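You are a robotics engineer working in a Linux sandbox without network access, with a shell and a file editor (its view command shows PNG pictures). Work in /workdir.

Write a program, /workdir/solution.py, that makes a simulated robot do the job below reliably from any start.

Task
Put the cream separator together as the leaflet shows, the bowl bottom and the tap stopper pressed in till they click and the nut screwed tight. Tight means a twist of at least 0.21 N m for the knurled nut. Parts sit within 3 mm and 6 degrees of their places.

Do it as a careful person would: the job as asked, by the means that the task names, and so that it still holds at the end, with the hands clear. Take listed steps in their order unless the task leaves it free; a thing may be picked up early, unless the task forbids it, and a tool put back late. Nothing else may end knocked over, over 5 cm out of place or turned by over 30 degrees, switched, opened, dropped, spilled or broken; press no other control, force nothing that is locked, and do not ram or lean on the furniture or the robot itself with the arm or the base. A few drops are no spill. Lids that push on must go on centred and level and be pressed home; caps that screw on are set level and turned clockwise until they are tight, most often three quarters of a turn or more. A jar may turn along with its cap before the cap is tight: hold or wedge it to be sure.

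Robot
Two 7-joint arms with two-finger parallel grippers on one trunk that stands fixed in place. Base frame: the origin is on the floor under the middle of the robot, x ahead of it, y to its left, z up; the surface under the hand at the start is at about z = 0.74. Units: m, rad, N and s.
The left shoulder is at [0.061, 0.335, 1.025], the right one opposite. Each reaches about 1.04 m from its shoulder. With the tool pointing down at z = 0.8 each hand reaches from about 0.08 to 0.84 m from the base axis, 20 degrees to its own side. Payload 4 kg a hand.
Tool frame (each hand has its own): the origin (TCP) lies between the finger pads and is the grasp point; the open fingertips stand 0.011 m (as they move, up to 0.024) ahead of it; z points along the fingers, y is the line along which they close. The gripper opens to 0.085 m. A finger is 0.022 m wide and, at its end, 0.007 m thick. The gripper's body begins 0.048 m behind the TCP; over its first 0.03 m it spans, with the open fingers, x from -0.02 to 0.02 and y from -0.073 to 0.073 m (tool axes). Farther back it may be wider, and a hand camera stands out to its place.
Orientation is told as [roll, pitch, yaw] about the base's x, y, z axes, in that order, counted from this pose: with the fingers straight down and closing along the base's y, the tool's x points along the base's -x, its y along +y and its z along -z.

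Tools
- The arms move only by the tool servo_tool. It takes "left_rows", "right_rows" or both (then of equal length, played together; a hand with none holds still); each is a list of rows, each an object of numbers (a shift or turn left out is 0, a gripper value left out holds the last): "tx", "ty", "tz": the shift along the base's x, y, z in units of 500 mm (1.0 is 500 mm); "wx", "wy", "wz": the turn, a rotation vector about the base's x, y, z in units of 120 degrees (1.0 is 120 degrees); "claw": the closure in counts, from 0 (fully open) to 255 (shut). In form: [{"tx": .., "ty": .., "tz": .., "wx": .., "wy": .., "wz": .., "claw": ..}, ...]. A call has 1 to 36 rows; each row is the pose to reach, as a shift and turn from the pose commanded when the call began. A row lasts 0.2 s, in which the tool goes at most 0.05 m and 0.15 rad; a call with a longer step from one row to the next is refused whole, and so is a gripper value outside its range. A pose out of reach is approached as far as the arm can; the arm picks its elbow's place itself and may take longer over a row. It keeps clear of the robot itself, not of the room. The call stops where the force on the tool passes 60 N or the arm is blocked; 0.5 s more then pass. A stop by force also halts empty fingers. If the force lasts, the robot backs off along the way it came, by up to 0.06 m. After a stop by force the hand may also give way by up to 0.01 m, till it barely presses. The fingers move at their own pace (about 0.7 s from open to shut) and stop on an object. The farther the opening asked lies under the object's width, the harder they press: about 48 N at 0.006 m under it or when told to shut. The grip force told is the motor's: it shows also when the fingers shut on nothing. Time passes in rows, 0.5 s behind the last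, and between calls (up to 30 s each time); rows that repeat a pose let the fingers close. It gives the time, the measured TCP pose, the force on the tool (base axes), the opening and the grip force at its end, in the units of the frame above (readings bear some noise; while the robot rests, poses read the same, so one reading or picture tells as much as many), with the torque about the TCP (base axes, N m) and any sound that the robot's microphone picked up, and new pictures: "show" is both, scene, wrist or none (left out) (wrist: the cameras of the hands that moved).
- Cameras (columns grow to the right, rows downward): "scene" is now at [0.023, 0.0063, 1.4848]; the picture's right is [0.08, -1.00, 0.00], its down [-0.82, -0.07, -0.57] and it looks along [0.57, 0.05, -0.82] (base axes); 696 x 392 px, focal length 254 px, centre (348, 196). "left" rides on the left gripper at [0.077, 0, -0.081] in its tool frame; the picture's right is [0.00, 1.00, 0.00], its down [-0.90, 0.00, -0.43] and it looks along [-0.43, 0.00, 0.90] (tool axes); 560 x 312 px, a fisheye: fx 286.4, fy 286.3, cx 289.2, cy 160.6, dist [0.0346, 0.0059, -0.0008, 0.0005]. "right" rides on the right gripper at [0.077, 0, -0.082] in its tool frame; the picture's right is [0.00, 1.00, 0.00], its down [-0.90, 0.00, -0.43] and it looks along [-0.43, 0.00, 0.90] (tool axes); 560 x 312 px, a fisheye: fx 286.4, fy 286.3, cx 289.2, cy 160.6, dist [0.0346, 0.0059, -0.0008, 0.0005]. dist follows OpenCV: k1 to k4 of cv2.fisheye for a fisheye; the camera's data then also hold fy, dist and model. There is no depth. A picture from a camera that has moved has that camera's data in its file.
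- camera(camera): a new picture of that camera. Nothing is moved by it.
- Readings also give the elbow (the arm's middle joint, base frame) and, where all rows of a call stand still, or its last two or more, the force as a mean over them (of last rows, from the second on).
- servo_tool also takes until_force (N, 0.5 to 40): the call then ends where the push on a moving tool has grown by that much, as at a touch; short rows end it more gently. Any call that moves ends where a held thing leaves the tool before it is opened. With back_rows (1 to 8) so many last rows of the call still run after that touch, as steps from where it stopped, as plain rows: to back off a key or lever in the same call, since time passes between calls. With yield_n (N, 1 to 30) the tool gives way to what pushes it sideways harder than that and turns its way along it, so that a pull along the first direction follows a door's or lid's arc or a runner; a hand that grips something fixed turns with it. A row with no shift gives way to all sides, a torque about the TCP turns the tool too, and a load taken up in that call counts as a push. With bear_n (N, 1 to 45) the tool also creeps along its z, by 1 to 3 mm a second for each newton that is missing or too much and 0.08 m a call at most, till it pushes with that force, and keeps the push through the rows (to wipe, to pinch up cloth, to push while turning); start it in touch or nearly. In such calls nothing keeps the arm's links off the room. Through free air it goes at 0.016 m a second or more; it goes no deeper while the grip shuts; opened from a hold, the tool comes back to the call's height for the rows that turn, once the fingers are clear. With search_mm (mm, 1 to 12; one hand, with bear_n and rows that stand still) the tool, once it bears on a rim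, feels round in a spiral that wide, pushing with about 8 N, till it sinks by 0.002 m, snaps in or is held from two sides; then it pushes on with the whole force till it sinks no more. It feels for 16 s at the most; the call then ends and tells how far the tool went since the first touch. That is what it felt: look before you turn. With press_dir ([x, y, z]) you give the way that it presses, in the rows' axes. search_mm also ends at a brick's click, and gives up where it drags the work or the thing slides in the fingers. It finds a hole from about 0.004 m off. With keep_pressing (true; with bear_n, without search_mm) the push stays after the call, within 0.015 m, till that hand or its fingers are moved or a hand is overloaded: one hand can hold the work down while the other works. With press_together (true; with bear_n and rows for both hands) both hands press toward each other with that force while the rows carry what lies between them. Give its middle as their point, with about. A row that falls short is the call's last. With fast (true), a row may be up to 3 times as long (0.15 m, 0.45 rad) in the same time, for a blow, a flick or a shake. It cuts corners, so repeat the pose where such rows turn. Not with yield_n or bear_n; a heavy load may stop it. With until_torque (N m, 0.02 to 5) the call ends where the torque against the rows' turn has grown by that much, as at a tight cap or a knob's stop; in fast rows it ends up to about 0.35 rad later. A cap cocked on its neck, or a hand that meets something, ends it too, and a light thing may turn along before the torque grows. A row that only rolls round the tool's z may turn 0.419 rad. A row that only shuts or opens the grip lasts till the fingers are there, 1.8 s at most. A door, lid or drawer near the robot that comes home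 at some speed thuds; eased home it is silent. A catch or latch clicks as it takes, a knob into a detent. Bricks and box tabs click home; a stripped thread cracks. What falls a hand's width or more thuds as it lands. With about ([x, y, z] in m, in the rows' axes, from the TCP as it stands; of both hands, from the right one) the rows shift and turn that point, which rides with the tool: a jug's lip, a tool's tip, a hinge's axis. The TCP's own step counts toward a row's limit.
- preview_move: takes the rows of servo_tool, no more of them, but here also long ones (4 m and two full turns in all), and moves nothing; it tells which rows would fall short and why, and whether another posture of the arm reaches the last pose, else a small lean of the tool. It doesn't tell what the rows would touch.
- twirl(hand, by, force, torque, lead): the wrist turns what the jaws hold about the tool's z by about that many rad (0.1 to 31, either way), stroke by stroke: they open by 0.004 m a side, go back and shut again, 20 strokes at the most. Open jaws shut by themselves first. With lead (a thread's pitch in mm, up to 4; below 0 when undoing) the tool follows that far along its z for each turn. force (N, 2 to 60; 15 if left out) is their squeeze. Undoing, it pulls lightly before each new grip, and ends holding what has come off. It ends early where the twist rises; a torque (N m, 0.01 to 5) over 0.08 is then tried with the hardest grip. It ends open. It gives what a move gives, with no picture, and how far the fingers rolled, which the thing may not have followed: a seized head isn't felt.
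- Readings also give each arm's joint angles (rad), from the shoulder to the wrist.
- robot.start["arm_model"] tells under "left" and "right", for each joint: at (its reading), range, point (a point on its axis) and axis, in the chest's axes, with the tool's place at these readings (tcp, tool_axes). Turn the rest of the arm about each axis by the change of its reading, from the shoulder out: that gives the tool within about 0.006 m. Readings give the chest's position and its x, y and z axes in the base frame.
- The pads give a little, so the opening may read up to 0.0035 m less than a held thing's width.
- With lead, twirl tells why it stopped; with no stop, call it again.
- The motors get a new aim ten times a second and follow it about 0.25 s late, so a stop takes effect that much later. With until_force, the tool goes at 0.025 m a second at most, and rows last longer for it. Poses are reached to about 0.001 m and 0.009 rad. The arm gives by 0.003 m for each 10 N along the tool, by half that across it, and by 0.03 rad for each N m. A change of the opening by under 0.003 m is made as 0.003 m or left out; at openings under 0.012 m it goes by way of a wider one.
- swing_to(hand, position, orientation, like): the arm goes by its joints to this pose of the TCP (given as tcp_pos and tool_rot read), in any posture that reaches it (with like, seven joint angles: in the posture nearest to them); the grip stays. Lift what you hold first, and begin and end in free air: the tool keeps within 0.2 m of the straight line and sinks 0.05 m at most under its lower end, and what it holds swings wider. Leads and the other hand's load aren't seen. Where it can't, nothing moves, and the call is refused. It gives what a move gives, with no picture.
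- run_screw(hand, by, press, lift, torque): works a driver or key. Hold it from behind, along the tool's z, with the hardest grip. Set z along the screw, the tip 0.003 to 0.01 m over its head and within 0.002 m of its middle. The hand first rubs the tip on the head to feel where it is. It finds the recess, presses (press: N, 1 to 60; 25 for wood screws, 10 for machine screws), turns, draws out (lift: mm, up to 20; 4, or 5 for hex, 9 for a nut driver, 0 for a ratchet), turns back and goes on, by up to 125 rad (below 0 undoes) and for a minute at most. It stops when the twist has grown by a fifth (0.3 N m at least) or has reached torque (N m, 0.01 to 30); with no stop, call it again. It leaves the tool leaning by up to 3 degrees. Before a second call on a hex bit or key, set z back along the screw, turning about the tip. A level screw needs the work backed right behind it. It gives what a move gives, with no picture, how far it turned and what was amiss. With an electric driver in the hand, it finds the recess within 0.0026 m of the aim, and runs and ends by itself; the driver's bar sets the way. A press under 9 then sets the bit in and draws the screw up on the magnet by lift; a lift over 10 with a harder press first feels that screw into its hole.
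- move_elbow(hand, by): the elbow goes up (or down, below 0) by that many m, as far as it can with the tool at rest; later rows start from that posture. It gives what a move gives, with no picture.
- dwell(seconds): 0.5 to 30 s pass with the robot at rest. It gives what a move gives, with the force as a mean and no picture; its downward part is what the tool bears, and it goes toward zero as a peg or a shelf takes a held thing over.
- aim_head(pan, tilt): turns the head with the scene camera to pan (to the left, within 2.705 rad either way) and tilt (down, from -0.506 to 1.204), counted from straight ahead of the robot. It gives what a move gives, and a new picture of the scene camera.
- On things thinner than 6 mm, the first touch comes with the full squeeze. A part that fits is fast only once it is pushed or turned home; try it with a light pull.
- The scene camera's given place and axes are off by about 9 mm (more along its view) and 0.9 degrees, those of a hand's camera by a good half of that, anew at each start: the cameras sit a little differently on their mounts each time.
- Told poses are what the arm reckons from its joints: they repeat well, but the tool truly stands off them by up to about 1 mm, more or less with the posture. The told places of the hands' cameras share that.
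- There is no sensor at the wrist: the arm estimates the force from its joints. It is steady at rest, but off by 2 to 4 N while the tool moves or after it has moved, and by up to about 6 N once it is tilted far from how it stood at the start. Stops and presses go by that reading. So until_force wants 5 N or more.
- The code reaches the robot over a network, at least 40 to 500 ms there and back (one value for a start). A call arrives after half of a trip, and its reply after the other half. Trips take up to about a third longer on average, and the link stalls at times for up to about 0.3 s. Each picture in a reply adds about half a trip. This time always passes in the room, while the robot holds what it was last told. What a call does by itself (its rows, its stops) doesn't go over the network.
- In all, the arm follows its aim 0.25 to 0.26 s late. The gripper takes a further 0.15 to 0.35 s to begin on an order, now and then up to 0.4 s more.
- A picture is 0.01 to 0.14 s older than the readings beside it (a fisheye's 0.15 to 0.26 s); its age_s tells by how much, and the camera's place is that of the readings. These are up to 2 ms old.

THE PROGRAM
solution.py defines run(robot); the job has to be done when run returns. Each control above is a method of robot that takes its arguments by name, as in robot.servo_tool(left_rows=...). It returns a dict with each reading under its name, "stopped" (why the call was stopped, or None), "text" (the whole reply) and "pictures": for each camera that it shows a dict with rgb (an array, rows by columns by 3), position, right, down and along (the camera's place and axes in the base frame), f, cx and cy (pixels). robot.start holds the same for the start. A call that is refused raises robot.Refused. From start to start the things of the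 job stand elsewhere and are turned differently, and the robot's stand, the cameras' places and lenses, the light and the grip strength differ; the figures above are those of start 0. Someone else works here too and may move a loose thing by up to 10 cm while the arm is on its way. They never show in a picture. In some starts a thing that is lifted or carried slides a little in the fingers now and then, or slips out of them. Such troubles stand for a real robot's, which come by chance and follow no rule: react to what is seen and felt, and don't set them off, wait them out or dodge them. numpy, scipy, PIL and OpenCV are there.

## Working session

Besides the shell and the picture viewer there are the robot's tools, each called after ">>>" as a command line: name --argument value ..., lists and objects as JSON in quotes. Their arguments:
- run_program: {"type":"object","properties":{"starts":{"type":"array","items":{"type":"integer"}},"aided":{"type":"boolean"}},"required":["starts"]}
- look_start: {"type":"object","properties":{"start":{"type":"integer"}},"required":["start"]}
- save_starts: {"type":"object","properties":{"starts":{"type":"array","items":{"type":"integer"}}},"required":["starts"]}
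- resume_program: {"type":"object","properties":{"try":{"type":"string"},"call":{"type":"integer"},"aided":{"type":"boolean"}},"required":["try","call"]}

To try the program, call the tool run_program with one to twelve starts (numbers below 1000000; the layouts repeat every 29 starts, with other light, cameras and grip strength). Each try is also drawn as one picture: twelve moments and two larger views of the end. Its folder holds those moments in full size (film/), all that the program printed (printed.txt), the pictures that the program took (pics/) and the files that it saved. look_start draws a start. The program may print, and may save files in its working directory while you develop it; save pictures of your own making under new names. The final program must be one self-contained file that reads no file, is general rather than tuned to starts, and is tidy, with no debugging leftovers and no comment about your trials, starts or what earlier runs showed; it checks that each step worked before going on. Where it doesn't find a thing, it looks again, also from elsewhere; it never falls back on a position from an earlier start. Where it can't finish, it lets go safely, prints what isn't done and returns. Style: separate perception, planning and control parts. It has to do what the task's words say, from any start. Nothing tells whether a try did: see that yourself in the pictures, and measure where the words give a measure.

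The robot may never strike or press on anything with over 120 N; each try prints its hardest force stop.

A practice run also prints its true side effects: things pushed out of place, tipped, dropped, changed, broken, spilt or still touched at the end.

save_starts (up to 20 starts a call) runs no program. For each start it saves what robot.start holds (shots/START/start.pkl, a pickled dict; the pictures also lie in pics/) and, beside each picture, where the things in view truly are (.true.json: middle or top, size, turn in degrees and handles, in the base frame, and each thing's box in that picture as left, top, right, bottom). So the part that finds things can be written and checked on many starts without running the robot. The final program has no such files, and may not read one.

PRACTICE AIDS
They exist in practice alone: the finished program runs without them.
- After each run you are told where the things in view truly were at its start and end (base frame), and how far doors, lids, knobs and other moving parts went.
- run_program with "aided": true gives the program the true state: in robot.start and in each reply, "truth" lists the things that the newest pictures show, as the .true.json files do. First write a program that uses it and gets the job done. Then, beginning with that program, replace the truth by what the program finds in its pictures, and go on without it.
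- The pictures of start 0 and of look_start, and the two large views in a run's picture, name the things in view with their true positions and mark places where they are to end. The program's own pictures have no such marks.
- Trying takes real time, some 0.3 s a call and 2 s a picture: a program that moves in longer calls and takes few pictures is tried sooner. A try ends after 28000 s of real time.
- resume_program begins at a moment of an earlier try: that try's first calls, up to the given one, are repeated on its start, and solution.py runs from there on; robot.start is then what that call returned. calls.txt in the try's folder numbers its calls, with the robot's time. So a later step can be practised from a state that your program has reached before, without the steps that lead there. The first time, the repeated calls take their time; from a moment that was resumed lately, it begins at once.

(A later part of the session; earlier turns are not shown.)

```bash
cd /workdir; sed -n 340,660p src/h_job.py
```

```text
        hover = max(self.planner.hover(arm.hand, load.held, target, tool), plan.place.drop + 0.012)
        self.go(arm, tool.raised(hover))
        self.check_load()
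        tool = self.tool_for(target, plan.place.tool)
        arm.move(tool.raised(hover), step=0.01)
        self.lower(tool, target, hover)
        if plan.final and load.held.name == NUT:
            self.rig.fastened = self.screw_tight()
        return self.release(target, plan.place.way)

    def let_go(self):
        """Lowers the held part just where it is till it rests, and leaves it there. Returns the part."""
        arm = self.load.arm
        arm.move(arm.aim.raised(TABLE - arm.aim.p[2]), step=0.01, until_force=TOUCH)
        return self.release(self.load.thing.pose, UP)

    def release(self, pose, way):
        """Eases off, opens the fingers and draws back from the part, taken to be at the pose. Returns the part."""
        load, self.load = self.load, None
        load.arm.move(load.arm.aim.raised(max(load.arm.pose.p[2] - load.arm.aim.p[2], 0)))
        load.arm.grip(load.plan.grip.opening * MM)
        self.scene.loose.append(thing := load.held.at(pose))
        load.arm.move(load.arm.aim.shifted(STANDOFF * way), step=0.015)
        return thing

    def lower(self, tool, target, hover):
        """Lowers the held part till it rests.

        If it catches on the way to its seat, it feels for the way in, unless that would drag loose parts along.
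        """
        load = self.load
        arm, drop = load.arm, load.plan.place.drop
        enough = max(drop, PARTS[load.held.name].proud * MM) + 2 * MM
        for feel in (False,) if load.held.name in ON_LOOSE_PARTS else (True, False):
            arm.move(arm.aim.raised(tool.p[2] + (drop or -4 * MM) - arm.aim.p[2]), step=0.006, until_force=TOUCH)
            if not load.plan.grip.holds(arm.gap):
                self.check_grip()
            print(f"  {load.held.name}: rests {(load.thing.pose.p[2] - target.p[2]) / MM:.1f} mm over its place")
            if load.thing.pose.p[2] - target.p[2] < enough or not load.plan.final:
                return
            self.stack_in_doubt = True
            if feel:
                arm.bear(TOUCH, search_mm=4)
        arm.move(arm.aim.raised(tool.p[2] + hover - arm.aim.p[2]), step=0.01, until_force=PULL)
        raise self.setback(f"the {load.held.name} caught on its way down", arm, tool)

    # ---------------------------------------------------------------- making fast

    def screw_tight(self):
        """Starts the nut on its thread under a light push, and turns it down. Tells whether it got tight."""
        arm = self.load.arm
        arm.bear(TOUCH)
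        for _ in range(6):
            stop = arm.twirl(25, NUT_TORQUE, NUT_LEAD)
            print(f"  twirled: {(self.load.thing.pose.p[2] - self.seat.pose.p[2]) / MM:.1f} {stop[:20]}")
            if stop:
                break
        return "twist" in stop

    def press_home(self, thing):
        """Presses on top of the part with shut fingers, harder and harder, till it clicks."""
        hand, way = self.planner.press(thing.pose.place(thing.shape.high[2] * UP))
        if not hand:
            raise Setback(f"the top of the {thing.name} is out of reach")
        arm, (over, near) = self.arms[hand], way
        self.go(arm, over)
        arm.grip(0.0)
        arm.move(near.raised(-2 * PRESS_REACH), step=0.005, until_force=TOUCH)
        for force in (20, 32, 45):
            if not self.rig.fastened:
                arm.bear(force, rows=8)
                print(f"  pressed {force}: {(arm.pose.p[2] - near.p[2] + PRESS_REACH) / MM:.1f} {self.rig.fastened}")
        if not self.rig.fastened:
            arm.move(arm.aim.raised(-0.018), step=0.002)
        arm.move(over, step=0.015)

    def turn_spout(self, spout, angle):
        """Turns a mounted spout by pushing the end of its pipe round."""
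        hand, way = self.planner.turn_by_pipe(spout, angle)
        if not hand:
            raise Setback(f"the pipe of the {spout.name} is out of reach")
        arm, (over, first, *arc, away) = self.arms[hand], way
        self.go(arm, over, FORK.opening * MM)
        self.stack_in_doubt = True
        if not (arm.move(first, step=0.01, until_force=TOUCH + 2) and arm.follow(arc, until_force=TOUCH + 2)):
            arm.move(arm.aim.shifted(over.p - first.p), step=0.015)
            raise self.setback(f"the fingers met something at the {spout.name}", arm, first)
        arm.move(away, step=0.015)

    def shift_tank(self, stopper, shift):
        """Shifts the tank, and the loose parts under it as far as they follow, by the knob of its stopper."""
        hand, way = self.planner.shift_by_knob(stopper, shift)
        if not hand:
            raise Setback(f"the knob of the {stopper.name} is out of reach")
        arm, (over, first, last, away) = self.arms[hand], way
        self.go(arm, over, KNOB.opening * MM)
        if not arm.move(first, step=0.01, until_force=TOUCH + 2):
            arm.move(over, step=0.015)
            raise self.setback(f"the fingers met something at the {stopper.name}", arm, first)
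        arm.grip(KNOB.closed)
        arm.move(last, step=MM, until_force=PULL)
        arm.grip(KNOB.opening * MM)
        arm.move(away, step=0.015)

    # ---------------------------------------------------------------- checking

    def check_seat(self, thing, seat, views, proud=0.0):
        """Looks whether the part sits on the seat, if need be from more sides, and notes its pose."""
        others = self.scene.around(thing)
        for count in (2, 4):
            found = fit_seated(seat, self.inspect(thing, views, count, 0.1), others)
            print(f"  {thing.name}: seen at {(found.pose.p - seat.pose.p) / MM} tilt {found.pose.tilt / DEG:.1f} yaw {wrap(found.pose.yaw - seat.pose.yaw) / DEG * (not thing.shape.symmetric):.1f} score {found.score:.2f}")
            if found.score > SURE and shows_on_seat(found) and sits(found, seat, proud):
                break
        thing.pose = found.pose
        return shows_on_seat(found) and sits(found, seat, proud)

    def check_top(self):
        """Makes sure that the topmost part, unless it is fast, still sits. If not, it counts as missing again."""
        scene = self.scene
        if scene.mounted and not PARTS[scene.mounted[-1].name].proud:
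            if not self.check_seat(top := scene.mounted[-1], self.seats[len(scene.mounted) - 1], []):
                scene.missing.append(scene.mounted.pop())
                raise Setback(f"the {top.name} has been shifted")
        self.stack_in_doubt = False

    def mend_spouts(self):
        """Turns back the lowest mounted spout whose pipe points the wrong way. Tells whether there was one."""
        views = []
        for spout, seat in zip(self.scene.mounted, self.seats):
            if spout.shape.symmetric:
                continue
            pipe, others = Thing(spout.name, spout.shape.pipe, spout.pose), self.scene.around(spout)
            for count in (1, len(views) + 2, len(views) + 3):
                found = fit_pipe(seat, self.inspect(pipe, views, count), others)
                needed = wrap(seat.pose.yaw - found.pose.yaw)
                print(f"  {spout.name}: seen at yaw {-needed / DEG:.1f} score {found.score:.2f}")
                if found.score > SURE and abs(needed) < SPOUT_PLAY:
                    break
            if found.score > SURE:
                spout.pose = Pose(seat.pose.p, turn_z(found.pose.yaw))
                if abs(needed) >= SPOUT_PLAY:
                    self.turn_spout(spout, np.clip(needed, -30 * DEG, 30 * DEG))
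                    return True
        return False

    def mend_tank(self):
        """Once the stopper is in, brings the tank back onto the axis if it is off. Tells whether it was."""
        if len(self.scene.mounted) < len(STEPS):
            return False
        stopper, seat = self.scene.mounted[-1], self.seats[-1]
        found = fit_upright(seat, self.inspect(stopper, [], 2, 0.1), self.scene.around(stopper))
        shift = (seat.pose.p - found.pose.p) * (1, 1, 0)
        print(f"  tank: seen at {-shift / MM} score {found.score:.2f}")
        if found.score < SURE or np.linalg.norm(shift) < TANK_PLAY:
            return False
        stopper.pose = seat.pose.shifted(-shift)
        self.shift_tank(stopper, shift)
        return True

    def true_up(self):
        """Mends what has turned or shifted while parts were put on it. Tells whether all stands true in the end."""
        for _ in range(6):
            amiss = False
            for mend in (self.mend_tank, self.mend_spouts):
                try:
                    amiss |= mend()
                except (Setback, self.rig.robot.Refused) as setback:
                    print(f"Truing the stack: {setback}.")
                    amiss = True
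            if not amiss:
                return True
        return False

    # ---------------------------------------------------------------- the steps

    def next_part(self):
        """Finds what is missing, and returns the loose part of the kind that is due, nearest to its seat."""
        scene, name = self.scene, self.seat.name
        while scene.missing:
            thing = scene.missing[-1]
            found = self.look_again(thing)
            scene.missing.remove(thing)
            scene.loose += [found] * bool(found)
        if not any(thing.name == name for thing in scene.loose):
            self.weed_out()
            scene.loose.append(self.look_for(name))
        return min((thing for thing in scene.loose if thing.name == name),
                   key=lambda thing: np.linalg.norm(thing.centre - self.seat.centre))

    def gets_shut_in(self, thing):
        """Whether the stack, grown till it is the thing's turn, would leave the hand no room to take the thing."""
        if self.off_axis(thing.centre) > 0.3 or any(alike(thing, seen, 5 * MM, 10 * DEG) for seen in self.reachable):
            return False
        planner, turn_number = self.planner, STEPS.index(thing.name)
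        margin = 0.012 * level(heading(thing.centre - self.scene.base.pose.p))
        planner.things = ([other for other in planner.things if other.name not in STEPS[:turn_number + 1]]
                          + [seat.at(seat.pose.shifted(margin)) for seat in self.seats[:turn_number]])
        if planner.can_take(thing):
            self.reachable.append(thing.at(thing.pose))
            return False
        return True

    def in_the_way(self, thing):
        """A part to be put aside before the thing is mounted: one on the stack, hemming it in, or soon shut in."""
        planner, others = self.planner, [other for other in self.scene.loose if other is not thing]
        if stacked := [other for other in others if self.off_axis(other.pose.p) < 0.05]:
            return max(stacked, key=lambda other: other.pose.p[2])
        hemmed_in = not planner.can_take(thing, bound=12)
        for other in sorted(others, key=lambda other: np.linalg.norm(other.centre - thing.centre)):
            hems = (hemmed_in and np.linalg.norm(other.centre - thing.centre) < 0.25
                    and planner.can_take(thing, other, bound=12))
            if (hems or other.name != thing.name and self.gets_shut_in(other)) and planner.can_take(other, bound=12):
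                return other
        return None

    def deliver(self):
        """Puts the held part on its seat and returns it; or aside, if that is the plan or it keeps going wrong."""
        load = self.load
        if load.setbacks >= 4:
            return self.scene.lose(self.let_go())
        if load.setbacks >= 2:
            self.set_aside()
        thing = self.put()
        if load.plan.final:
            return thing
        if load.plan.grip is not DISC_HOLE or load.setbacks:
            self.shunned.append((load.arm.hand, load.plan.pick.tool))
            self.scene.lose(thing)
        return None

    def attempt(self):
        """One try at the step that is due, from wherever the last one left off."""
        seat, views = self.seat, []
        name, proud = seat.name, PARTS[seat.name].proud
        if not self.load:
            thing = self.next_part()
            if self.stack_in_doubt and self.off_axis(thing.centre) > 0.07:
                self.check_top()
            jammed = self.misseatings > 1 and self.off_axis(thing.centre) < 0.07
            if name == NUT and not self.rig.fastened or not sits(thing, seat, proud) or jammed:
                other = self.in_the_way(thing)
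                self.take(other or thing, aside=bool(other) or jammed)
        if self.load:
            if not (thing := self.deliver()):
                return
            views.append(self.active.look())
        if name in CLICKING and not self.rig.fastened and self.check_seat(thing, seat, views, proud):
            self.press_home(thing)
            views = []
            if not self.rig.fastened:
                self.take(thing)
        if proud and not self.rig.fastened:
            if not self.load:
                self.scene.lose(thing)
            raise Setback(f"the {name} is not fast")
        if not (seated := self.check_seat(thing, seat, views)) and not proud:
            self.scene.lose(thing)
            self.misseatings += 1
            raise Setback(f"the {name} does not sit right")
        self.scene.loose.remove(thing)
        self.count_as_mounted(seat, seated)

    def count_as_mounted(self, seat, seated):
        """Adds the part to the stack and trues the stack up. Notes what is amiss and cannot be mended."""
        self.scene.mounted.append(top := seat.at(seat.pose))
        self.rig.fastened, self.stack_in_doubt, self.misseatings = False, False, 0
        if not self.true_up() and seat is self.seats[-1]:
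            self.faults.append("The spouts and the tank could not be seen to stand true.")
        if not seated and not self.check_seat(top, seat, []):
            self.faults.append(f"The {top.name} is fast, but could not be seen to sit right.")

    def step(self):
        """Keeps trying till the stack is higher than it has been."""
        goal = len(self.scene.mounted) + 1
        for _ in range(ATTEMPTS):
            try:
                self.attempt()
            except (Setback, self.rig.robot.Refused) as setback:
                print(f"Step {len(self.scene.mounted) + 1}: {setback}.")
                if self.load:
                    self.load.setbacks += 1
            if len(self.scene.mounted) == goal:
                return
        raise Impasse(f"the {self.seat.name} will not go into its place")

    def finish(self):
        """Leaves what is still held, takes the hands clear, and tells what is not done."""
        if self.load:
            with suppress(Setback):
                self.set_aside()
                self.put()
        if self.load:
            self.let_go()
        if arm := self.active:
            try:
                self.go(arm, arm.parking)
            except Setback:
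                arm.move(arm.kinematics.eased(arm.aim, arm.parking.p[2]), until_force=2 * TOUCH)
        undone = STEPS[len(self.scene.mounted) if self.scene else 0:]
        self.faults += [f"Not mounted: {', '.join(undone)}."] * bool(undone)
        print("\n".join(self.faults) or "The separator is assembled.")


def run(robot):
    job = Job(robot)
    try:
        job.take_stock()
        while len(job.scene.mounted) < len(STEPS):
            job.step()
    except (Impasse, robot.Refused) as reason:
        print(f"Cannot go on: {reason}.")
    job.finish()
```

```bash
cd /workdir; cat src/d_tracking.py; cat src/b_shapes.py; cat my/t18.py; cat my/devrun.py
```

```text
# ======================================================================================
# Perception: keeping track of the parts
# ======================================================================================

PLAIN = 0.62  # the score from which no better fit is looked for
FAIR = 0.48  # the score from which a part is gripped without a second look
SURE = 0.42  # the score from which a fit counts as a find
CHANCE = 0.34  # the score that a wrong fit may reach in clutter
EMPTY_SEAT = {"rubber ring": 0.45, "cone disc": 0.45, "milk distributor": 0.24}  # in place of CHANCE on these seats
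REACH = 1.15
BOARD_PLACES = {"cone disc": [(*peg, 21.5) for peg in DISC_PEGS], "necked disc": [(*NECKED_PEG, 21.5)],
                "rubber ring": [(44, -90, 20)]}
RESTING_TILTS = {  # in the order in which the parts are searched for: the most telling first
    "milk tank": (0,), "skim milk spout": (0,), "cream spout": (0,), "float chamber": (0,), "bowl hood": (0, 12),
    "milk distributor": (0, 20), "milk float": (0,), "tap stopper": (87, 78, 99), "bowl bottom": (111, 117, 105),
    "knurled nut": (0,), "necked disc": (0,), "rubber ring": (0,), "cone disc": (0,)}


def all_tilts(name):
    return range(0, 91 if name == "rubber ring" else 181, 10 if SHAPES[name].radius > 0.045 else 15)


def alike(a, b, distance, angle):
    return a.name == b.name and np.linalg.norm(a.centre - b.centre) < distance and angle_between(
        a.pose.axis, b.pose.axis) < angle


def shows_on_seat(thing):
    """Whether a fit on a seat scores more than it could by the edges of the stack alone."""
    return thing.score > EMPTY_SEAT.get(thing.name, CHANCE)


def fit_resting(thing, views, others, spread=3 * MM):
    """Fits a part that lies somewhere: level on the table or the board, if the views allow that."""
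    free = judge(fit(thing, views, stiffness(spread, 20 * spread), others=others), views, others)
    floors = TABLE + MM * np.array([0, 10, *(z for *_, z in BOARD_PLACES.get(thing.name, ()))])
    floor = floors[np.abs(floors - free.pose.p[2]).argmin()]
    if free.pose.tilt > 8 * DEG or abs(floor - free.pose.p[2]) > 4 * MM:
        return free
    flat = thing.at(Pose([*free.pose.p[:2], floor], turn_z(free.pose.yaw)))
    flat = fit(flat, views, stiffness((spread, spread, 0.2 * MM), (0.002, 0.002, 0.1)), (4, 3, 2, 2), others)
    return flat if judge(flat, views, others).score > 0.92 * free.score else free


def fit_fallen(thing, views, others):
    """Fits a part that may lie in any way: near its first estimate, or the other way up."""
    poses = [thing.pose]
    if thing.shape.symmetric and thing.name != "rubber ring":
        poses.append(thing.pose.turned(turn(np.pi * thing.pose.R[:, 0]), thing.centre))
    starts = [pose.raised(rise * MM) for pose in poses for rise in (0, -6, 6)]
    rough = [fit(thing.at(pose), views, stiffness(6 * MM, 0.15), (12, 8, 6), others) for pose in starts]
    fits = [fit_resting(found, views, others) for found in rough]
    for found in fits:
        sunk = TABLE - found.pose.place(found.shape.hull)[:, 2].min()
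        found.score -= 0.07 * max(sunk / MM - 2, 0)
    return max(fits, key=lambda found: found.score)


def fit_tipped(thing, views, others):
    """Fits a part that is where it was, but may have been tipped there."""
    fits = [fit_resting(thing, views, others)]
    for tilt, side in itertools.product((15, 30), range(0, 360, 60)):
        start = thing.at(thing.pose.turned(turn(level(side * DEG) * tilt * DEG), thing.centre))
        fits.append(fit_resting(fit(start, views, stiffness(6 * MM, 0.15), (12, 8, 6), others), views, others))
    return max(fits, key=lambda found: found.score + 0.1 * (found is fits[0]))


def fit_upright(thing, views, others):
    """Finds a part that stands upright at the height of its seat, but may be off to a side."""
    prior = stiffness((2 * MM, 2 * MM, 0.3 * MM), (0.003, 0.003, 0.1))
    return judge(fit(thing, views, prior, (9, 6, 4, 3, 2, 2), others), views, others)


def fit_held(grasped, view, others):
    """Finds a part in the fingers: where it was grasped or, if the view says so, where it has slid to.

    A part that is gripped by its wall may also have swivelled about the grip.
    Poses are taken and given in the tool's frame. Returns the part and whether it has slid.
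    """
    tool = view.tool
    expected = grasped.at(tool @ grasped.pose)
    down = -UP + tool.R[:, 1] * tool.R[2, 1]
    edge_count = edge_support(expected, [view], others)[1] + 5
    wall = expected.pose.p - grasped.pose.p[1] * tool.R[:, 1]
    swivel = 0.08 * np.r_[np.cross(expected.pose.axis, expected.centre - wall), expected.pose.axis]

    def attempt(pose, shift, pivot, reaches):
        prior = stiffness((shift, 0.5 * MM, shift), (0.03, pivot, 0.02), tool.R, tool.p - expected.centre)
        prior = np.linalg.inv(np.linalg.inv(prior) + np.outer(swivel, swivel))
        thing = fit(grasped.at(pose), [view], prior, reaches, others)
        found, total = edge_support(thing, [view], others)
        thing.score = CHANCE + (found - CHANCE * (total + 5)) / edge_count
        return thing

    def slipped(slide, pivot):
        guess = expected.pose.turned(turn(tool.R[:, 1] * pivot * DEG), tool.p).shifted(slide * MM * down)
        thing = attempt(guess, 2 * MM, 0.08, (10, 7, 5, 3, 2, 2))
        thing.score -= min(0.004 * slide + 0.002 * abs(pivot), 0.1)
        return thing

    best = steady = attempt(expected.pose, 0.35 * MM, 0.015, (7, 5, 3, 2, 2))
    for slides, pivots in (((0, 4, 8), (0, -9, 9, -20, 20)), ((0, 7, 14, 22), (0, -30, 30, -45, 45, -60, 60))):
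        rival = max((slipped(*pair) for pair in itertools.product(slides, pivots)), key=lambda thing: thing.score)
        if rival.score > max(steady.score + 0.1, best.score, CHANCE):
            best = rival
        if best.score > SURE:
            break
    best.pose = tool.inverse() @ best.pose
    return best, best is not steady


def fit_seated(thing, views, others):
    """Finds a part that was put on its seat: there, or caught somewhere above or beside it."""
    shifts = [rise * UP for rise in (0, -4, 4, 8, 12, 17)] + [6 * level(angle) + 2 * UP for angle in range(6)]
    best = None
    for shift in shifts:
        found = fit(thing.at(thing.pose.shifted(shift * MM)), views, stiffness(2 * MM, 0.05), others=others)
        judge(found, views, others).score -= 0.05 * shift.any()
        best = found if best is None or found.score > best.score else best
    if not best.shape.symmetric and pipe_score(best, views, others) < CHANCE:
        turned = with_pipe(best, views, others)
        best = judge(turned, views, others) if pipe_score(turned, views, others) > SURE else best
    return best


def fit_pipe(spout, views, others):
    """Finds the pipe of a spout that is on its seat: where it belongs or, if not there, anywhere around."""
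    others, fits = [*others, Thing(spout.name, spout.shape.body, spout.pose)], []
    for angles, doubt in ((range(-8, 9, 4), 0.0), (range(12, 349, 4), 0.1)):
        for angle in angles:
            pipe = Thing(spout.name, spout.shape.pipe, spout.pose @ Pose(R=turn_z(angle * DEG)))
            prior = stiffness(0.8 * MM, (0.01, 0.01, 0.1), pivot=pipe.pose.p - pipe.centre)
            fits.append(judge(fit(pipe, views, prior, others=others), views, others))
            fits[-1].score -= doubt
        if max(found.score for found in fits) > SURE:
            break
    return max(fits, key=lambda found: found.score)


class Scene:
    """The fixtures and the parts, as they were last seen.

    Parts are `loose`, `mounted`, or `missing` from where they were. `misses` are faint finds that the fingers
    did not bear out.
    """

    def __init__(self, base, views):
        self.base, self.table = base, table_top(views)
        flat = stiffness((0.02, 0.02, MM), (0.001, 0.001, 0.1))
        board = fit(find_fixture("board", views, np.arange(0, 360, 4) * DEG), views, flat, (8, 5, 3), [base],
                    by_colour=True)
        self.board = fit(board, views, flat, (3, 2, 2), [base])
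        self.board.pose = Pose([*self.board.pose.p[:2], TABLE], turn_z(self.board.pose.yaw))
        self.leaflet = find_fixture("leaflet", views, np.arange(-46, 47, 2) * DEG)
        self.loose, self.mounted, self.missing, self.misses = [], [], [], []
        for name, places in BOARD_PLACES.items():
            for place in places:
                expected = Thing(name, SHAPES[name], Pose(self.board.pose.place(np.multiply(place, MM))))
                found = fit_resting(expected, views, [base], 2 * MM)
                self.loose += [found] * (found.score > CHANCE)
        for name, tilts in RESTING_TILTS.items():
            if sum(thing.name == name for thing in self.loose) < len(BOARD_PLACES.get(name, [name])):
                found = self.search(name, views, OpenGround, self.everywhere, tilts)
                if found and found.score > SURE:
                    self.loose.append(fit_resting(found, views, self.around(found)))

    @property
    def things(self):
        return [self.base, self.board, self.leaflet, *self.mounted, *self.loose]

    @property
    def everywhere(self):
        """What is in reach of the box around the table, so that no corner which showed badly is left out."""
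        return np.outer(self.table.any(1), self.table.any(0)) & near_cells(np.zeros(2), REACH)

    def around(self, thing):
        """What may hide the thing. The board lies under the parts and hides none of them."""
        return [other for other in self.things if other is not thing and other is not self.board
                and np.linalg.norm(other.centre - thing.centre) < other.shape.radius + thing.shape.radius + 0.15]

    def is_new(self, thing):
        return not (any(alike(thing, other, 2.5 * MM, 10 * DEG) for other in self.things)
                    or sum(alike(thing, other, 5 * MM, 15 * DEG) for other in self.misses) > 1)

    def search(self, name, views, ground, region, tilts):
        """The likeliest pose of a part in a region, on one kind of ground, or None."""
        return search(name, views, self.things, ground(views, self.things, region), tilts, self.is_new)

    def weigh(self, thing, views):
        """Lowers the thing's score to what the views show of it by edges that no other thing explains."""
        others = self.around(thing)
        fresh = judge(thing.at(thing.pose), [without_edges(view, others) for view in views], others)
        thing.score = min(thing.score, 1.25 * fresh.score) * self.is_new(thing)
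        return thing

    def confirm(self, thing, views, latest):
        """Brings a loose thing's pose up to date. It counts as missing if the latest views show that it has gone."""
        others = self.around(thing)
        joint = fit_resting(thing, views, others)
        for found in (joint, fit(joint, latest, stiffness(1.5 * MM, 0.02), (8, 6, 4, 3, 2, 2), others)):
            borne_out, visible = edge_support(found, latest, others)
            if borne_out > CHANCE * (visible + 5):
                thing.pose, thing.score = found.pose, joint.score
                return
        if visible > 40 * len(latest):
            self.lose(thing)

    def lose(self, thing):
        self.loose.remove(thing)
        self.missing.append(thing)


# ======================================================================================
# Shapes of the parts, the fixtures and the gripper (millimetres)
# ======================================================================================

TEAL, WOOD, RED, ORANGE, YELLOW, BRASS, BLUE, WHITE, STEEL, BLACK, DARK = range(11)


def rod(colour, radius, start, end):
    start, end = np.array(start, float), np.array(end, float)
    length = np.linalg.norm(end - start)
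    return Lathe(colour, [(0, 0), (radius, 0), (radius, length), (0, length)],
                 Pose(start * MM, turn(swing(UP, end - start))))


DISC_PEGS = list(itertools.product((-132, -44), (90, 0, -90)))
NECKED_PEG = (44, 0)

SHAPES = {
    "bowl bottom": Shape([
        Lathe(STEEL, [(0, 11), (5.3, 11), (5.3, 1.9), (7.2, 0, .5), (37, 0, .6), (37, 10, .6), (30.2, 10),
                      (30.2, 12, .3), (28.5, 14, .6), (6.3, 14), (6.3, 75, .5), (6.6, 75.2), (6.6, 87.5),
                      (4.8, 90, .6), (0, 90)])]),
    "rubber ring": Shape([Lathe(RED, [(30.7, 0), (36.1, 0), (35.9, 5.4), (30.6, 5.6)])]),
    "milk distributor": Shape([
        Lathe(BRASS, [(7.2, 2), (9.3, 0), (27, 0), (27, 1.4), (14, 16.8, .3), (10.4, 16.8), (10.4, 48, .6),
                      (9, 50), (7.1, 50, .8)])]),
    "cone disc": Shape([
        Lathe(STEEL, [(11, 15.4), (13.5, 14.8), (27.4, 0), (28, 1.7), (14.6, 16.5, .8), (10.9, 16.7, .8)])]),
    "necked disc": Shape([
        Lathe(BLUE, [(10.7, 15.8), (13.5, 14.6), (27.2, 0), (28, 1.3), (14.3, 15.7), (14.4, 28.2, .3),
                     (10.9, 28.6, .6)])]),
    "bowl hood": Shape([
        Lathe(STEEL, [(7, 59), (16, 57), (16, 47), (32, 29), (32, 0, .5), (35.9, 0, .5), (36, 30.7, .6),
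                      (19.4, 48.1, .4), (19.6, 61.5, .8), (7, 61.5, 1)])]),
    "knurled nut": Shape([Lathe(BRASS, [(6.9, 2), (8.6, 0, 1), (15.7, 0, .6), (16.1, 13, .6), (6.9, 13, 1)])]),
    "skim milk spout": Shape([
        Lathe(WHITE, [(27.7, 63.8), (51, 36), (50.6, 0), (54, 0), (54, 6), (58.5, 6.2), (58.8, 67.9, .3),
                      (54.9, 67.4, .4), (55.5, 37), (27.6, 67, .3)]),
        rod(WHITE, 8, (57, 0, 46), (127.3, 0, 36))], symmetric=False),
    "cream spout": Shape([
        Lathe(YELLOW, [(23.2, 20), (51, 8), (51, 0), (54, 0), (54, 6), (58.3, 6), (58.7, 35.7, .3), (55, 35, .4),
                       (55, 10), (22.5, 23, .3)]),
        rod(YELLOW, 8, (57, 0, 20), (117, 0, 12))], symmetric=False),
    "float chamber": Shape([
        Lathe(STEEL, [(3.6, 7), (51, 7), (50.5, 0), (54, 0), (54, 6), (58, 6), (58.8, 39.8, .5), (56.2, 38.5, .6),
                      (55.4, 26, .4), (28.5, 14.4, .4), (27.2, 10.7, .3), (3.4, 11, 1)])]),
    "milk float": Shape([
        Lathe(ORANGE, [(0, 0), (23, 0), (24.8, 3), (25, 10.6), (22.4, 14.2, .2), (6.6, 15), (6, 24.2, .3),
                       (0, 24.2)])]),
    "milk tank": Shape([
        Lathe(STEEL, [(0, 4), (51, 4), (50.5, 0), (54, 0), (54, 6), (57.2, 6), (84.2, 38.6, .4), (87.6, 92.6, .6),
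                      (86.2, 92.5, .6), (83, 39.2, .4), (57, 8.4, .4), (0, 8.4)]),
        Lathe(BRASS, [(6.8, 8.4), (12.4, 8.4, .6), (12.6, 25.6, .5), (7.9, 26.4, .5), (6.8, 24)])]),
    "tap stopper": Shape([
        Lathe(WHITE, [(0, 0.4), (4.4, 0.4), (5.9, 3), (6, 88.3), (0, 88.3)]),
        Lathe(DARK, [(0, 88.3), (12.6, 88.3), (12.6, 104), (0, 104)])]),
    "base": Shape([
        Lathe(RED, [(0, 10), (59, 10), (46.2, 29.6), (45.8, 64.8), (60.4, 79), (61, 97.4, .3), (55.2, 95.9, .6),
                    (55, 89.5, .2), (0, 89.5)]),
        Box(RED, (-74.1, -69, 2), (74.1, 69, 9.2))],
        plain=[rod(RED, 18, (40, 0, 58), (76, 0, 58)), rod(STEEL, 7, (76, 0, 58), (89, 0, 58)),
               rod(STEEL, 5, (83, 0, 58), (83, 48, 78)), rod(WOOD, 10, (88, 48, 78), (135, 48, 78)),
               rod(STEEL, 5, (0, 0, 88), (0, 0, 100))], symmetric=False),
    "board": Shape(
        [Box(WOOD, (-171.8, -129.3, 0.8), (171.8, 129.3, 10))],
        plain=[rod(WOOD, 16, (132, -90, 10), (132, -90, 40)),
               Box(WOOD, (5, -79, 10), (83, -71, 20)), Box(WOOD, (5, -109, 10), (83, -101, 20)),
               *(rod(WOOD, 9, (x, y, 10), (x, y, 36)) for x, y in (*DISC_PEGS, NECKED_PEG))], symmetric=False),
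    "leaflet": Shape(
        [Box(WHITE, (0, -214, 0), (4, 214, 315), Pose(R=turn_y(29 * DEG)))],
        plain=[Box(WHITE, (x, -214, 0), (200, 214, 1.7 * x)) for x in (20, 50, 90, 150)], symmetric=False),
}

PAD_LENGTH = 37.5 * MM
MAX_GAP = 85 * MM


def fingertip(gap):
    """How far the fingertips stand ahead of the TCP at an opening; they swing on 56.7 mm links."""
    return np.sqrt(56.7 ** 2 - (37 - (MAX_GAP - gap) / MM / 2) ** 2) * MM - 32.3 * MM


def finger_pads(gap):
    half, tip = gap / 2 / MM, fingertip(gap) / MM
    return [Box(BLACK, (-11, side * (half + 0.2), tip - PAD_LENGTH / MM), (11, side * (half + 6.6), tip), crease=0.7)
            for side in (-1, 1)]


def finger_links(gap):
    """The backs of the fingers and the links that carry them."""
    half, tip = gap / 2 / MM, fingertip(gap) / MM
    solids = []
    for side in (-1, 1):
        solids.append(Box(BLACK, (-9.5, side * (half + 6), tip - 40), (9.5, side * (half + 14), tip - 6)))
        for width, start, end in ((19.5, (half + 7, tip - 45), (12.7, -81)),
                                  (15, (half + 7, tip - 43), (half + 26, tip - 50)),
                                  (15, (half + 26, tip - 50), (63 + half / 14, tip - 97))):
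            start, end = (np.array([0, side * y, z]) for y, z in (start, end))
            frame = Pose(start * MM, turn(swing(UP, end - start)))
            solids.append(Box(BLACK, (-width, -6, -5), (width, 6, np.linalg.norm(end - start) + 5), frame))
    return solids


HAND_BODY = [
    Box(BLACK, (-16, -26, -100), (16, 26, -48)),
    Box(BLACK, (-20, -42, -100), (20, 42, -66)),
    rod(BLACK, 39, (0, 0, -150), (0, 0, -98)),
    Box(BLACK, (-56, -19, -124), (-27, 19, -81)),
    Box(BLACK, (63, -16, -118), (101, 16, -81)),
    Box(WHITE, (35, -46, -165), (86, 46, -123)),
    rod(WHITE, 48, (0, 0, -350), (0, 0, -150)),
]
# offline planning of whole job from saved scenes (surveys or runs), incl. look-ahead
from t11 import *
import devrun
class A: pass
def job_of(sc):
    j=Job.__new__(Job);K=kin();j.arms={h:A() for h in K}
    for h in K: j.arms[h].kinematics=K[h]
    j.scene=sc;j.seats=seats_on(sc.base.pose);j.shunned=[];j.reachable=[];return j
def scene_of(run):
    f=f'/workdir/runs/{run}/state00.pkl'
    return devrun.load_scene(pickle.load(open(f,'rb'))) if os.path.exists(f) else getscene(run)
import os
def plan(run):
    sc=scene_of(run);j=job_of(sc);out=run;T0=time.process_time()
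    for st in j.seats:
        nm=st.name;o=''
        if not [t for t in sc.loose if t.name==nm]: out+=f' | {nm} MISSING';sc.mounted.append(st);continue
        t0=time.process_time();odd=False
        for k in range(5):
            th=j.next_part();oth=j.in_the_way(th);P=j.planner
            tr=P.put_aside(oth,sc.table) if oth else P.next_transfer(th,st.pose,sc.table)
            if oth: o+=f' ASIDE {oth.name}';th=oth
            if not tr: o+=' NONE';break
            o+=' '+desc(tr)+(' rim' if nm=='milk tank' and tr.grip.radius else '')+(' face' if tr.grip.roll else '');odd|=tr.cost>3.5 or nm in('milk tank',NUT) and ' l0 ' not in desc(tr)
            side=1 if tr.hand=='left' else -1
            if P.route(tr.hand,Pose((0.47,0.5*side,TABLE+0.4),tool_axes(0,15*DEG)),tr.pick.tool.shifted(tr.pick.way*STANDOFF),tr.grip.opening*MM) is None: o+=' NOWAYIN'
            held=th.at(tr.pick.tool.inverse()@tr.pick.part);sc.loose.remove(th);P=j.planner
            hov=max(P.hover(tr.hand,th,tr.place.part,tr.place.tool),tr.place.drop+0.012)
            if P.route(tr.hand,tr.pick.tool.shifted(tr.pick.way*STANDOFF),tr.place.tool.raised(hov),tr.grip.width*MM,held) is None: o+=' NOROUTE'
            th.pose=tr.place.part
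            if not tr.final and th.name!='tap stopper' and th.pose.tilt<60*DEG: th.pose=Pose([*th.pose.p[:2],TABLE],turn_z(th.pose.yaw))
            if not tr.final and th.name=='tap stopper': c=th.centre;th.pose=resting_pose(th.shape,turn_z(heading(th.pose.axis))@turn_y(87*DEG)).shifted(np.r_[c[:2],0])
            sc.loose.append(th)
            if tr.final:break
        sc.loose.remove(th);sc.mounted.append(st);dt=time.process_time()-t0
        if dt>10: o+=f' {dt:.0f}s'
        if odd or re.search(r'[A-Z*]|rim|\ds',o): out+=f' | {nm.split()[-1][:4]}'+o
    st=sc.mounted[-1];P=j.planner;h,w=P.shift_by_knob(st,np.array([.003,0,0]));out+=f' KNOB {h} {w and round(angle_between(-w[1].axis,UP)/DEG)}'
    print(out,f'[{time.process_time()-T0:.0f}s]',flush=True)
import re
if __name__=='__main__':
    import multiprocessing as mp
    cv2.setNumThreads(1)
    with mp.Pool(2) as p:p.map(plan,sys.argv[1:],1)
import sys,pickle,time,glob,os,traceback,re;sys.path.insert(0,'/workdir/my')
import sol;from sol import *
if __name__!="devrun" or "dv" not in sys.modules: np.set_printoptions(precision=1,suppress=True,linewidth=170)
class Tap:
    def __init__(s,robot,start,n0=0):
        s.robot=robot;s.start=start;s.Refused=robot.Refused;s.n=n0;s.log=open('log.txt','w',buffering=1);s.t0=time.time();s.last=start
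    def __getattr__(s,tool):
        def f(**k):
            s.n+=1
            try: r=getattr(s.robot,tool)(**k)
            except s.robot.Refused as e:
                s.log.write(f'{s.n} {tool} REFUSED {e}\n');raise
            s.last={**s.last,**r}
            h=k.get('hand') or k.get('camera') or ('left' if 'left_rows' in k else 'right')
            o={a:(len(b) if a.endswith('rows') else b) for a,b in k.items() if a not in('hand','camera','position','orientation','like')}
            extra=[l for l in r["text"].split("\n") if l and not re.match(r"(time|left_|right_|chest|head pan|\w+ joints allow|stopped in)",l)]
            if h in HANDS and tool!='camera': s.log.write(f"{s.n} t{r['time']:.0f} w{time.time()-s.t0:.0f} {tool} {h} {o} p{np.array(r[h+'_tcp_pos'])*1000} F{np.array(r[h+'_force'])} g{r[h+'_finger_gap']*1000:.1f} {'STOP '+str(r["stopped"])[:90] if r['stopped'] else ''} {' '.join(extra)[:500] if tool!='camera' else ''}\n")
            return r
        return f
FITS=[]
def pk(t): return (t.name,t.pose.p,t.pose.R,t.score)
def unpk(d): return Thing(d[0],SHAPES[d[0]],Pose(d[1],d[2]),d[3])
def install(tap):
    look=Arm.look
    def look2(a):
        v=look(a);p=tap.last['pictures'][a.hand]
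        v.info=dict(n=tap.n,hand=a.hand,pic={k:p[k] for k in p if k!='rgb'},tool=(v.tool.p,v.tool.R),gap=v.gap,truth=tap.last.get('truth'),q=a.read('joint angles'))
        FITS.append(('view',v.info));return v
    Arm.look=look2
    fh=sol.fit_held
    def fh2(held,view,*a,**k):
        r,sl=fh(held,view,*a,**k);FITS.append(('held',[view.info['n']],pk(Thing(r.name,r.shape,view.tool@r.pose,r.score)),pk(held),[pk(t) for t in a[0]]))
        d=offset_of(r.pose,held.pose,held.pose.local(np.zeros(3)));tap.log.write(f'   held {r.name} s{r.score:.2f} d{d[:3]*1000} r{d[3:]/DEG} {"SLID" if sl else ""}\n');return r,sl
    fs=sol.fit_seated
    def fs2(thing,views,*a):
        r=fs(thing,views,*a);FITS.append(('seat',[v.info['n'] for v in views],pk(r),pk(thing),[pk(t) for t in a[0]]));return r
    sol.fit_seated=fs2
    sol.fit_held=fh2
    cf=Scene.confirm
    def cf2(s,thing,views,latest):
        b=thing.pose;cf(s,thing,views,latest);FITS.append(('rest',[v.info['n'] for v in views],pk(thing)))
        tap.log.write(f'   rest {thing.name} {thing in s.loose} s{thing.score:.2f} p{thing.pose.p*1000} d{(thing.pose.p-b.p)*1000} t{thing.pose.tilt/DEG:.1f}\n')
    Scene.confirm=cf2
    se=Scene.search
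    def se2(s,name,views,ground,region,tilts):
        t0=time.process_time();r=se(s,name,views,ground,region,tilts)
        FITS.append(('search',[v.info['n'] for v in views],pk(r) if r else None,[pk(t) for t in s.things],name,ground.__name__,np.packbits(region)))
        tap.log.write(f'   search {name} {ground.__name__} {time.process_time()-t0:.0f}s '+(f's{r.score:.2f} c{r.centre*1000} t{r.pose.tilt/DEG:.0f}' if r else 'None')+'\n');return r
    Scene.search=se2
    bo=Scene.weigh
    def bo2(s,thing,views):
        r=bo(s,thing,views);FITS.append(('found',[v.info['n'] for v in views],pk(thing),[pk(t) for t in s.things]))
        tap.log.write(f'   found {thing.name} {r.score>SURE} s{thing.score:.2f} c{thing.centre*1000} t{thing.pose.tilt/DEG:.0f}\n');return r
    Scene.weigh=bo2
    def nt2(s,thing,*a,nt=None,**k):
        t0=time.process_time();t=nt(s,thing,*a,**k);FITS.append(('plan',[tap.n],pk(thing),[pk(t) for t in s.things]))
        if not t: tap.log.write(f'   noplan {thing.name} {time.process_time()-t0:.0f}s\n')
        if t:
            l=(t.pick.part.inverse()@t.pick.tool);tap.log.write(f"   plan {thing.name} {t.hand} final{t.final} c{t.cost:.1f} lean{np.sign(l.R[2,0])*angle_between(-l.axis,UP)/DEG:.0f} tilt{angle_between(-t.pick.tool.axis,UP)/DEG:.0f}/{angle_between(-t.place.tool.axis,UP)/DEG:.0f} drop{t.place.drop*1000:.0f} h{t.grip.height} {time.process_time()-t0:.0f}s\n")
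        return t
    for nm in ('next_transfer','put_aside'): setattr(Planner,nm,(lambda f:lambda s,*a:nt2(s,*a,nt=f))(getattr(Planner,nm)))
    iw=Job.in_the_way
    def iw2(s,thing):
        t0=time.process_time();r=iw(s,thing)
        if r or time.process_time()-t0>5: tap.log.write(f'## ASIDE {r and r.name} {time.process_time()-t0:.0f}s\n')
        return r
    Job.in_the_way=iw2
    def pr(*a,**k):
        if not any(w in str(a[0]) for w in('rests','seen at','pressed','started','twirled','base s')): print(*a,**k)
        tap.log.write('## '+' '.join(map(str,a))+'\n')
    sol.print=pr
def save(job,tap,step):
    sc=job.scene
    st=dict(step=step,n=tap.n,time=tap.last['time'],readings={k:v for k,v in job.rig.readings.items()},mounts={h:(a.mount.p,a.mount.R) for h,a in job.arms.items()},aims={h:(a.aim.p,a.aim.R) for h,a in job.arms.items()},
      offsets={h:a.offset for h,a in job.arms.items()},gains={h:a.gains for h,a in job.arms.items()},table=sc.table,fix=[pk(t) for t in(sc.base,sc.board,sc.leaflet)],loose=[pk(t) for t in sc.loose],mounted=[pk(t) for t in sc.mounted],active=job.active and job.active.hand,surveys=job.surveys,shunned=[(h,p.p,p.R) for h,p in job.shunned],missing=[pk(t) for t in sc.missing])
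    st['readings']['pictures']={h:{k:v for k,v in p.items() if k!='rgb'} for h,p in tap.start['pictures'].items()}
    pickle.dump(st,open(f'state{step:02d}.pkl','wb'));tap.log.write(f'== step {step} after call {tap.n}\n')
    pickle.dump((FITS,st['mounts']),open('fits.pkl','wb'))
def load_scene(st):
    sc=Scene.__new__(Scene);sc.table=st['table'];sc.base,sc.board,sc.leaflet=map(unpk,st['fix']);sc.loose=list(map(unpk,st['loose']));sc.mounted=list(map(unpk,st['mounted']));sc.missing=list(map(unpk,st.get('missing',[])));sc.misses=[];return sc
def begin(robot):
    st=None
    if robot.start['time']>0:
        src=open('/workdir/my/resume.txt').read().split()[0]
        S=[pickle.load(open(f,'rb')) for f in sorted(glob.glob(f'/workdir/runs/{src}/state*.pkl'))]
        W=open('/workdir/my/resume.txt').read().split(None,2)
        if len(W)>1: S=[s for s in S if s['step']==int(W[1])]
        st=min(S,key=lambda s:np.abs(np.r_[s['readings']['left_tcp_pos'],s['readings']['right_tcp_pos']]-np.r_[robot.start['left_tcp_pos'],robot.start['right_tcp_pos']]).sum()+1e-5*abs(s['time']-robot.start['time']))
    tap=Tap(robot,st['readings'] if st else robot.start,st['n'] if st else 0);install(tap);job=Job(tap)
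    if st:
        for h,a in job.arms.items(): a.mount=Pose(*st['mounts'][h]);a.aim=Pose(*st['aims'][h])
        job.scene=load_scene(st);job.seats=seats_on(job.scene.base.pose)
        for h,a in job.arms.items():
            if 'gains' in st: a.gains[:]=st['gains'][h]
            if 'offsets' in st: a.offset=st['offsets'][h]
            else: a.offset=np.r_[job.scene.base.pose.p[:2]-st['spindle'][h],0];a.aim=a.aim.shifted(a.offset)
        job.active=job.arms.get(st['active']);job.surveys=st['surveys'];job.shunned=[(h,Pose(p,R)) for h,p,R in st['shunned']]
        if len(W)>1:
            job.rig.readings.update({k:v for k,v in robot.start.items() if k!='pictures'});tap.last={**tap.last,'time':robot.start['time']}
            for a in job.arms.values(): a.aim=a.pose
            job.active=max(job.arms.values(),key=lambda a:np.linalg.norm(a.pose.p-a.parking.p));exec(W[2])
    else: job.take_stock()
    return job,tap,st['step'] if st else 0
def run(robot,last=99):
    job,tap,k=begin(robot);last=getattr(job,'last',last)
    try:
        while (k:=len(job.scene.mounted))<min(last,len(STEPS)):
            save(job,tap,k)
            try: job.step()
            except Impasse as e: print('FAILED',STEPS[k],e);break
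        save(job,tap,k if k==min(last,len(STEPS)) else 99);job.finish();save(job,tap,k if k==min(last,len(STEPS)) else 99)
    except Exception: traceback.print_exc(file=sys.stdout,limit=-4);save(job,tap,99)
```

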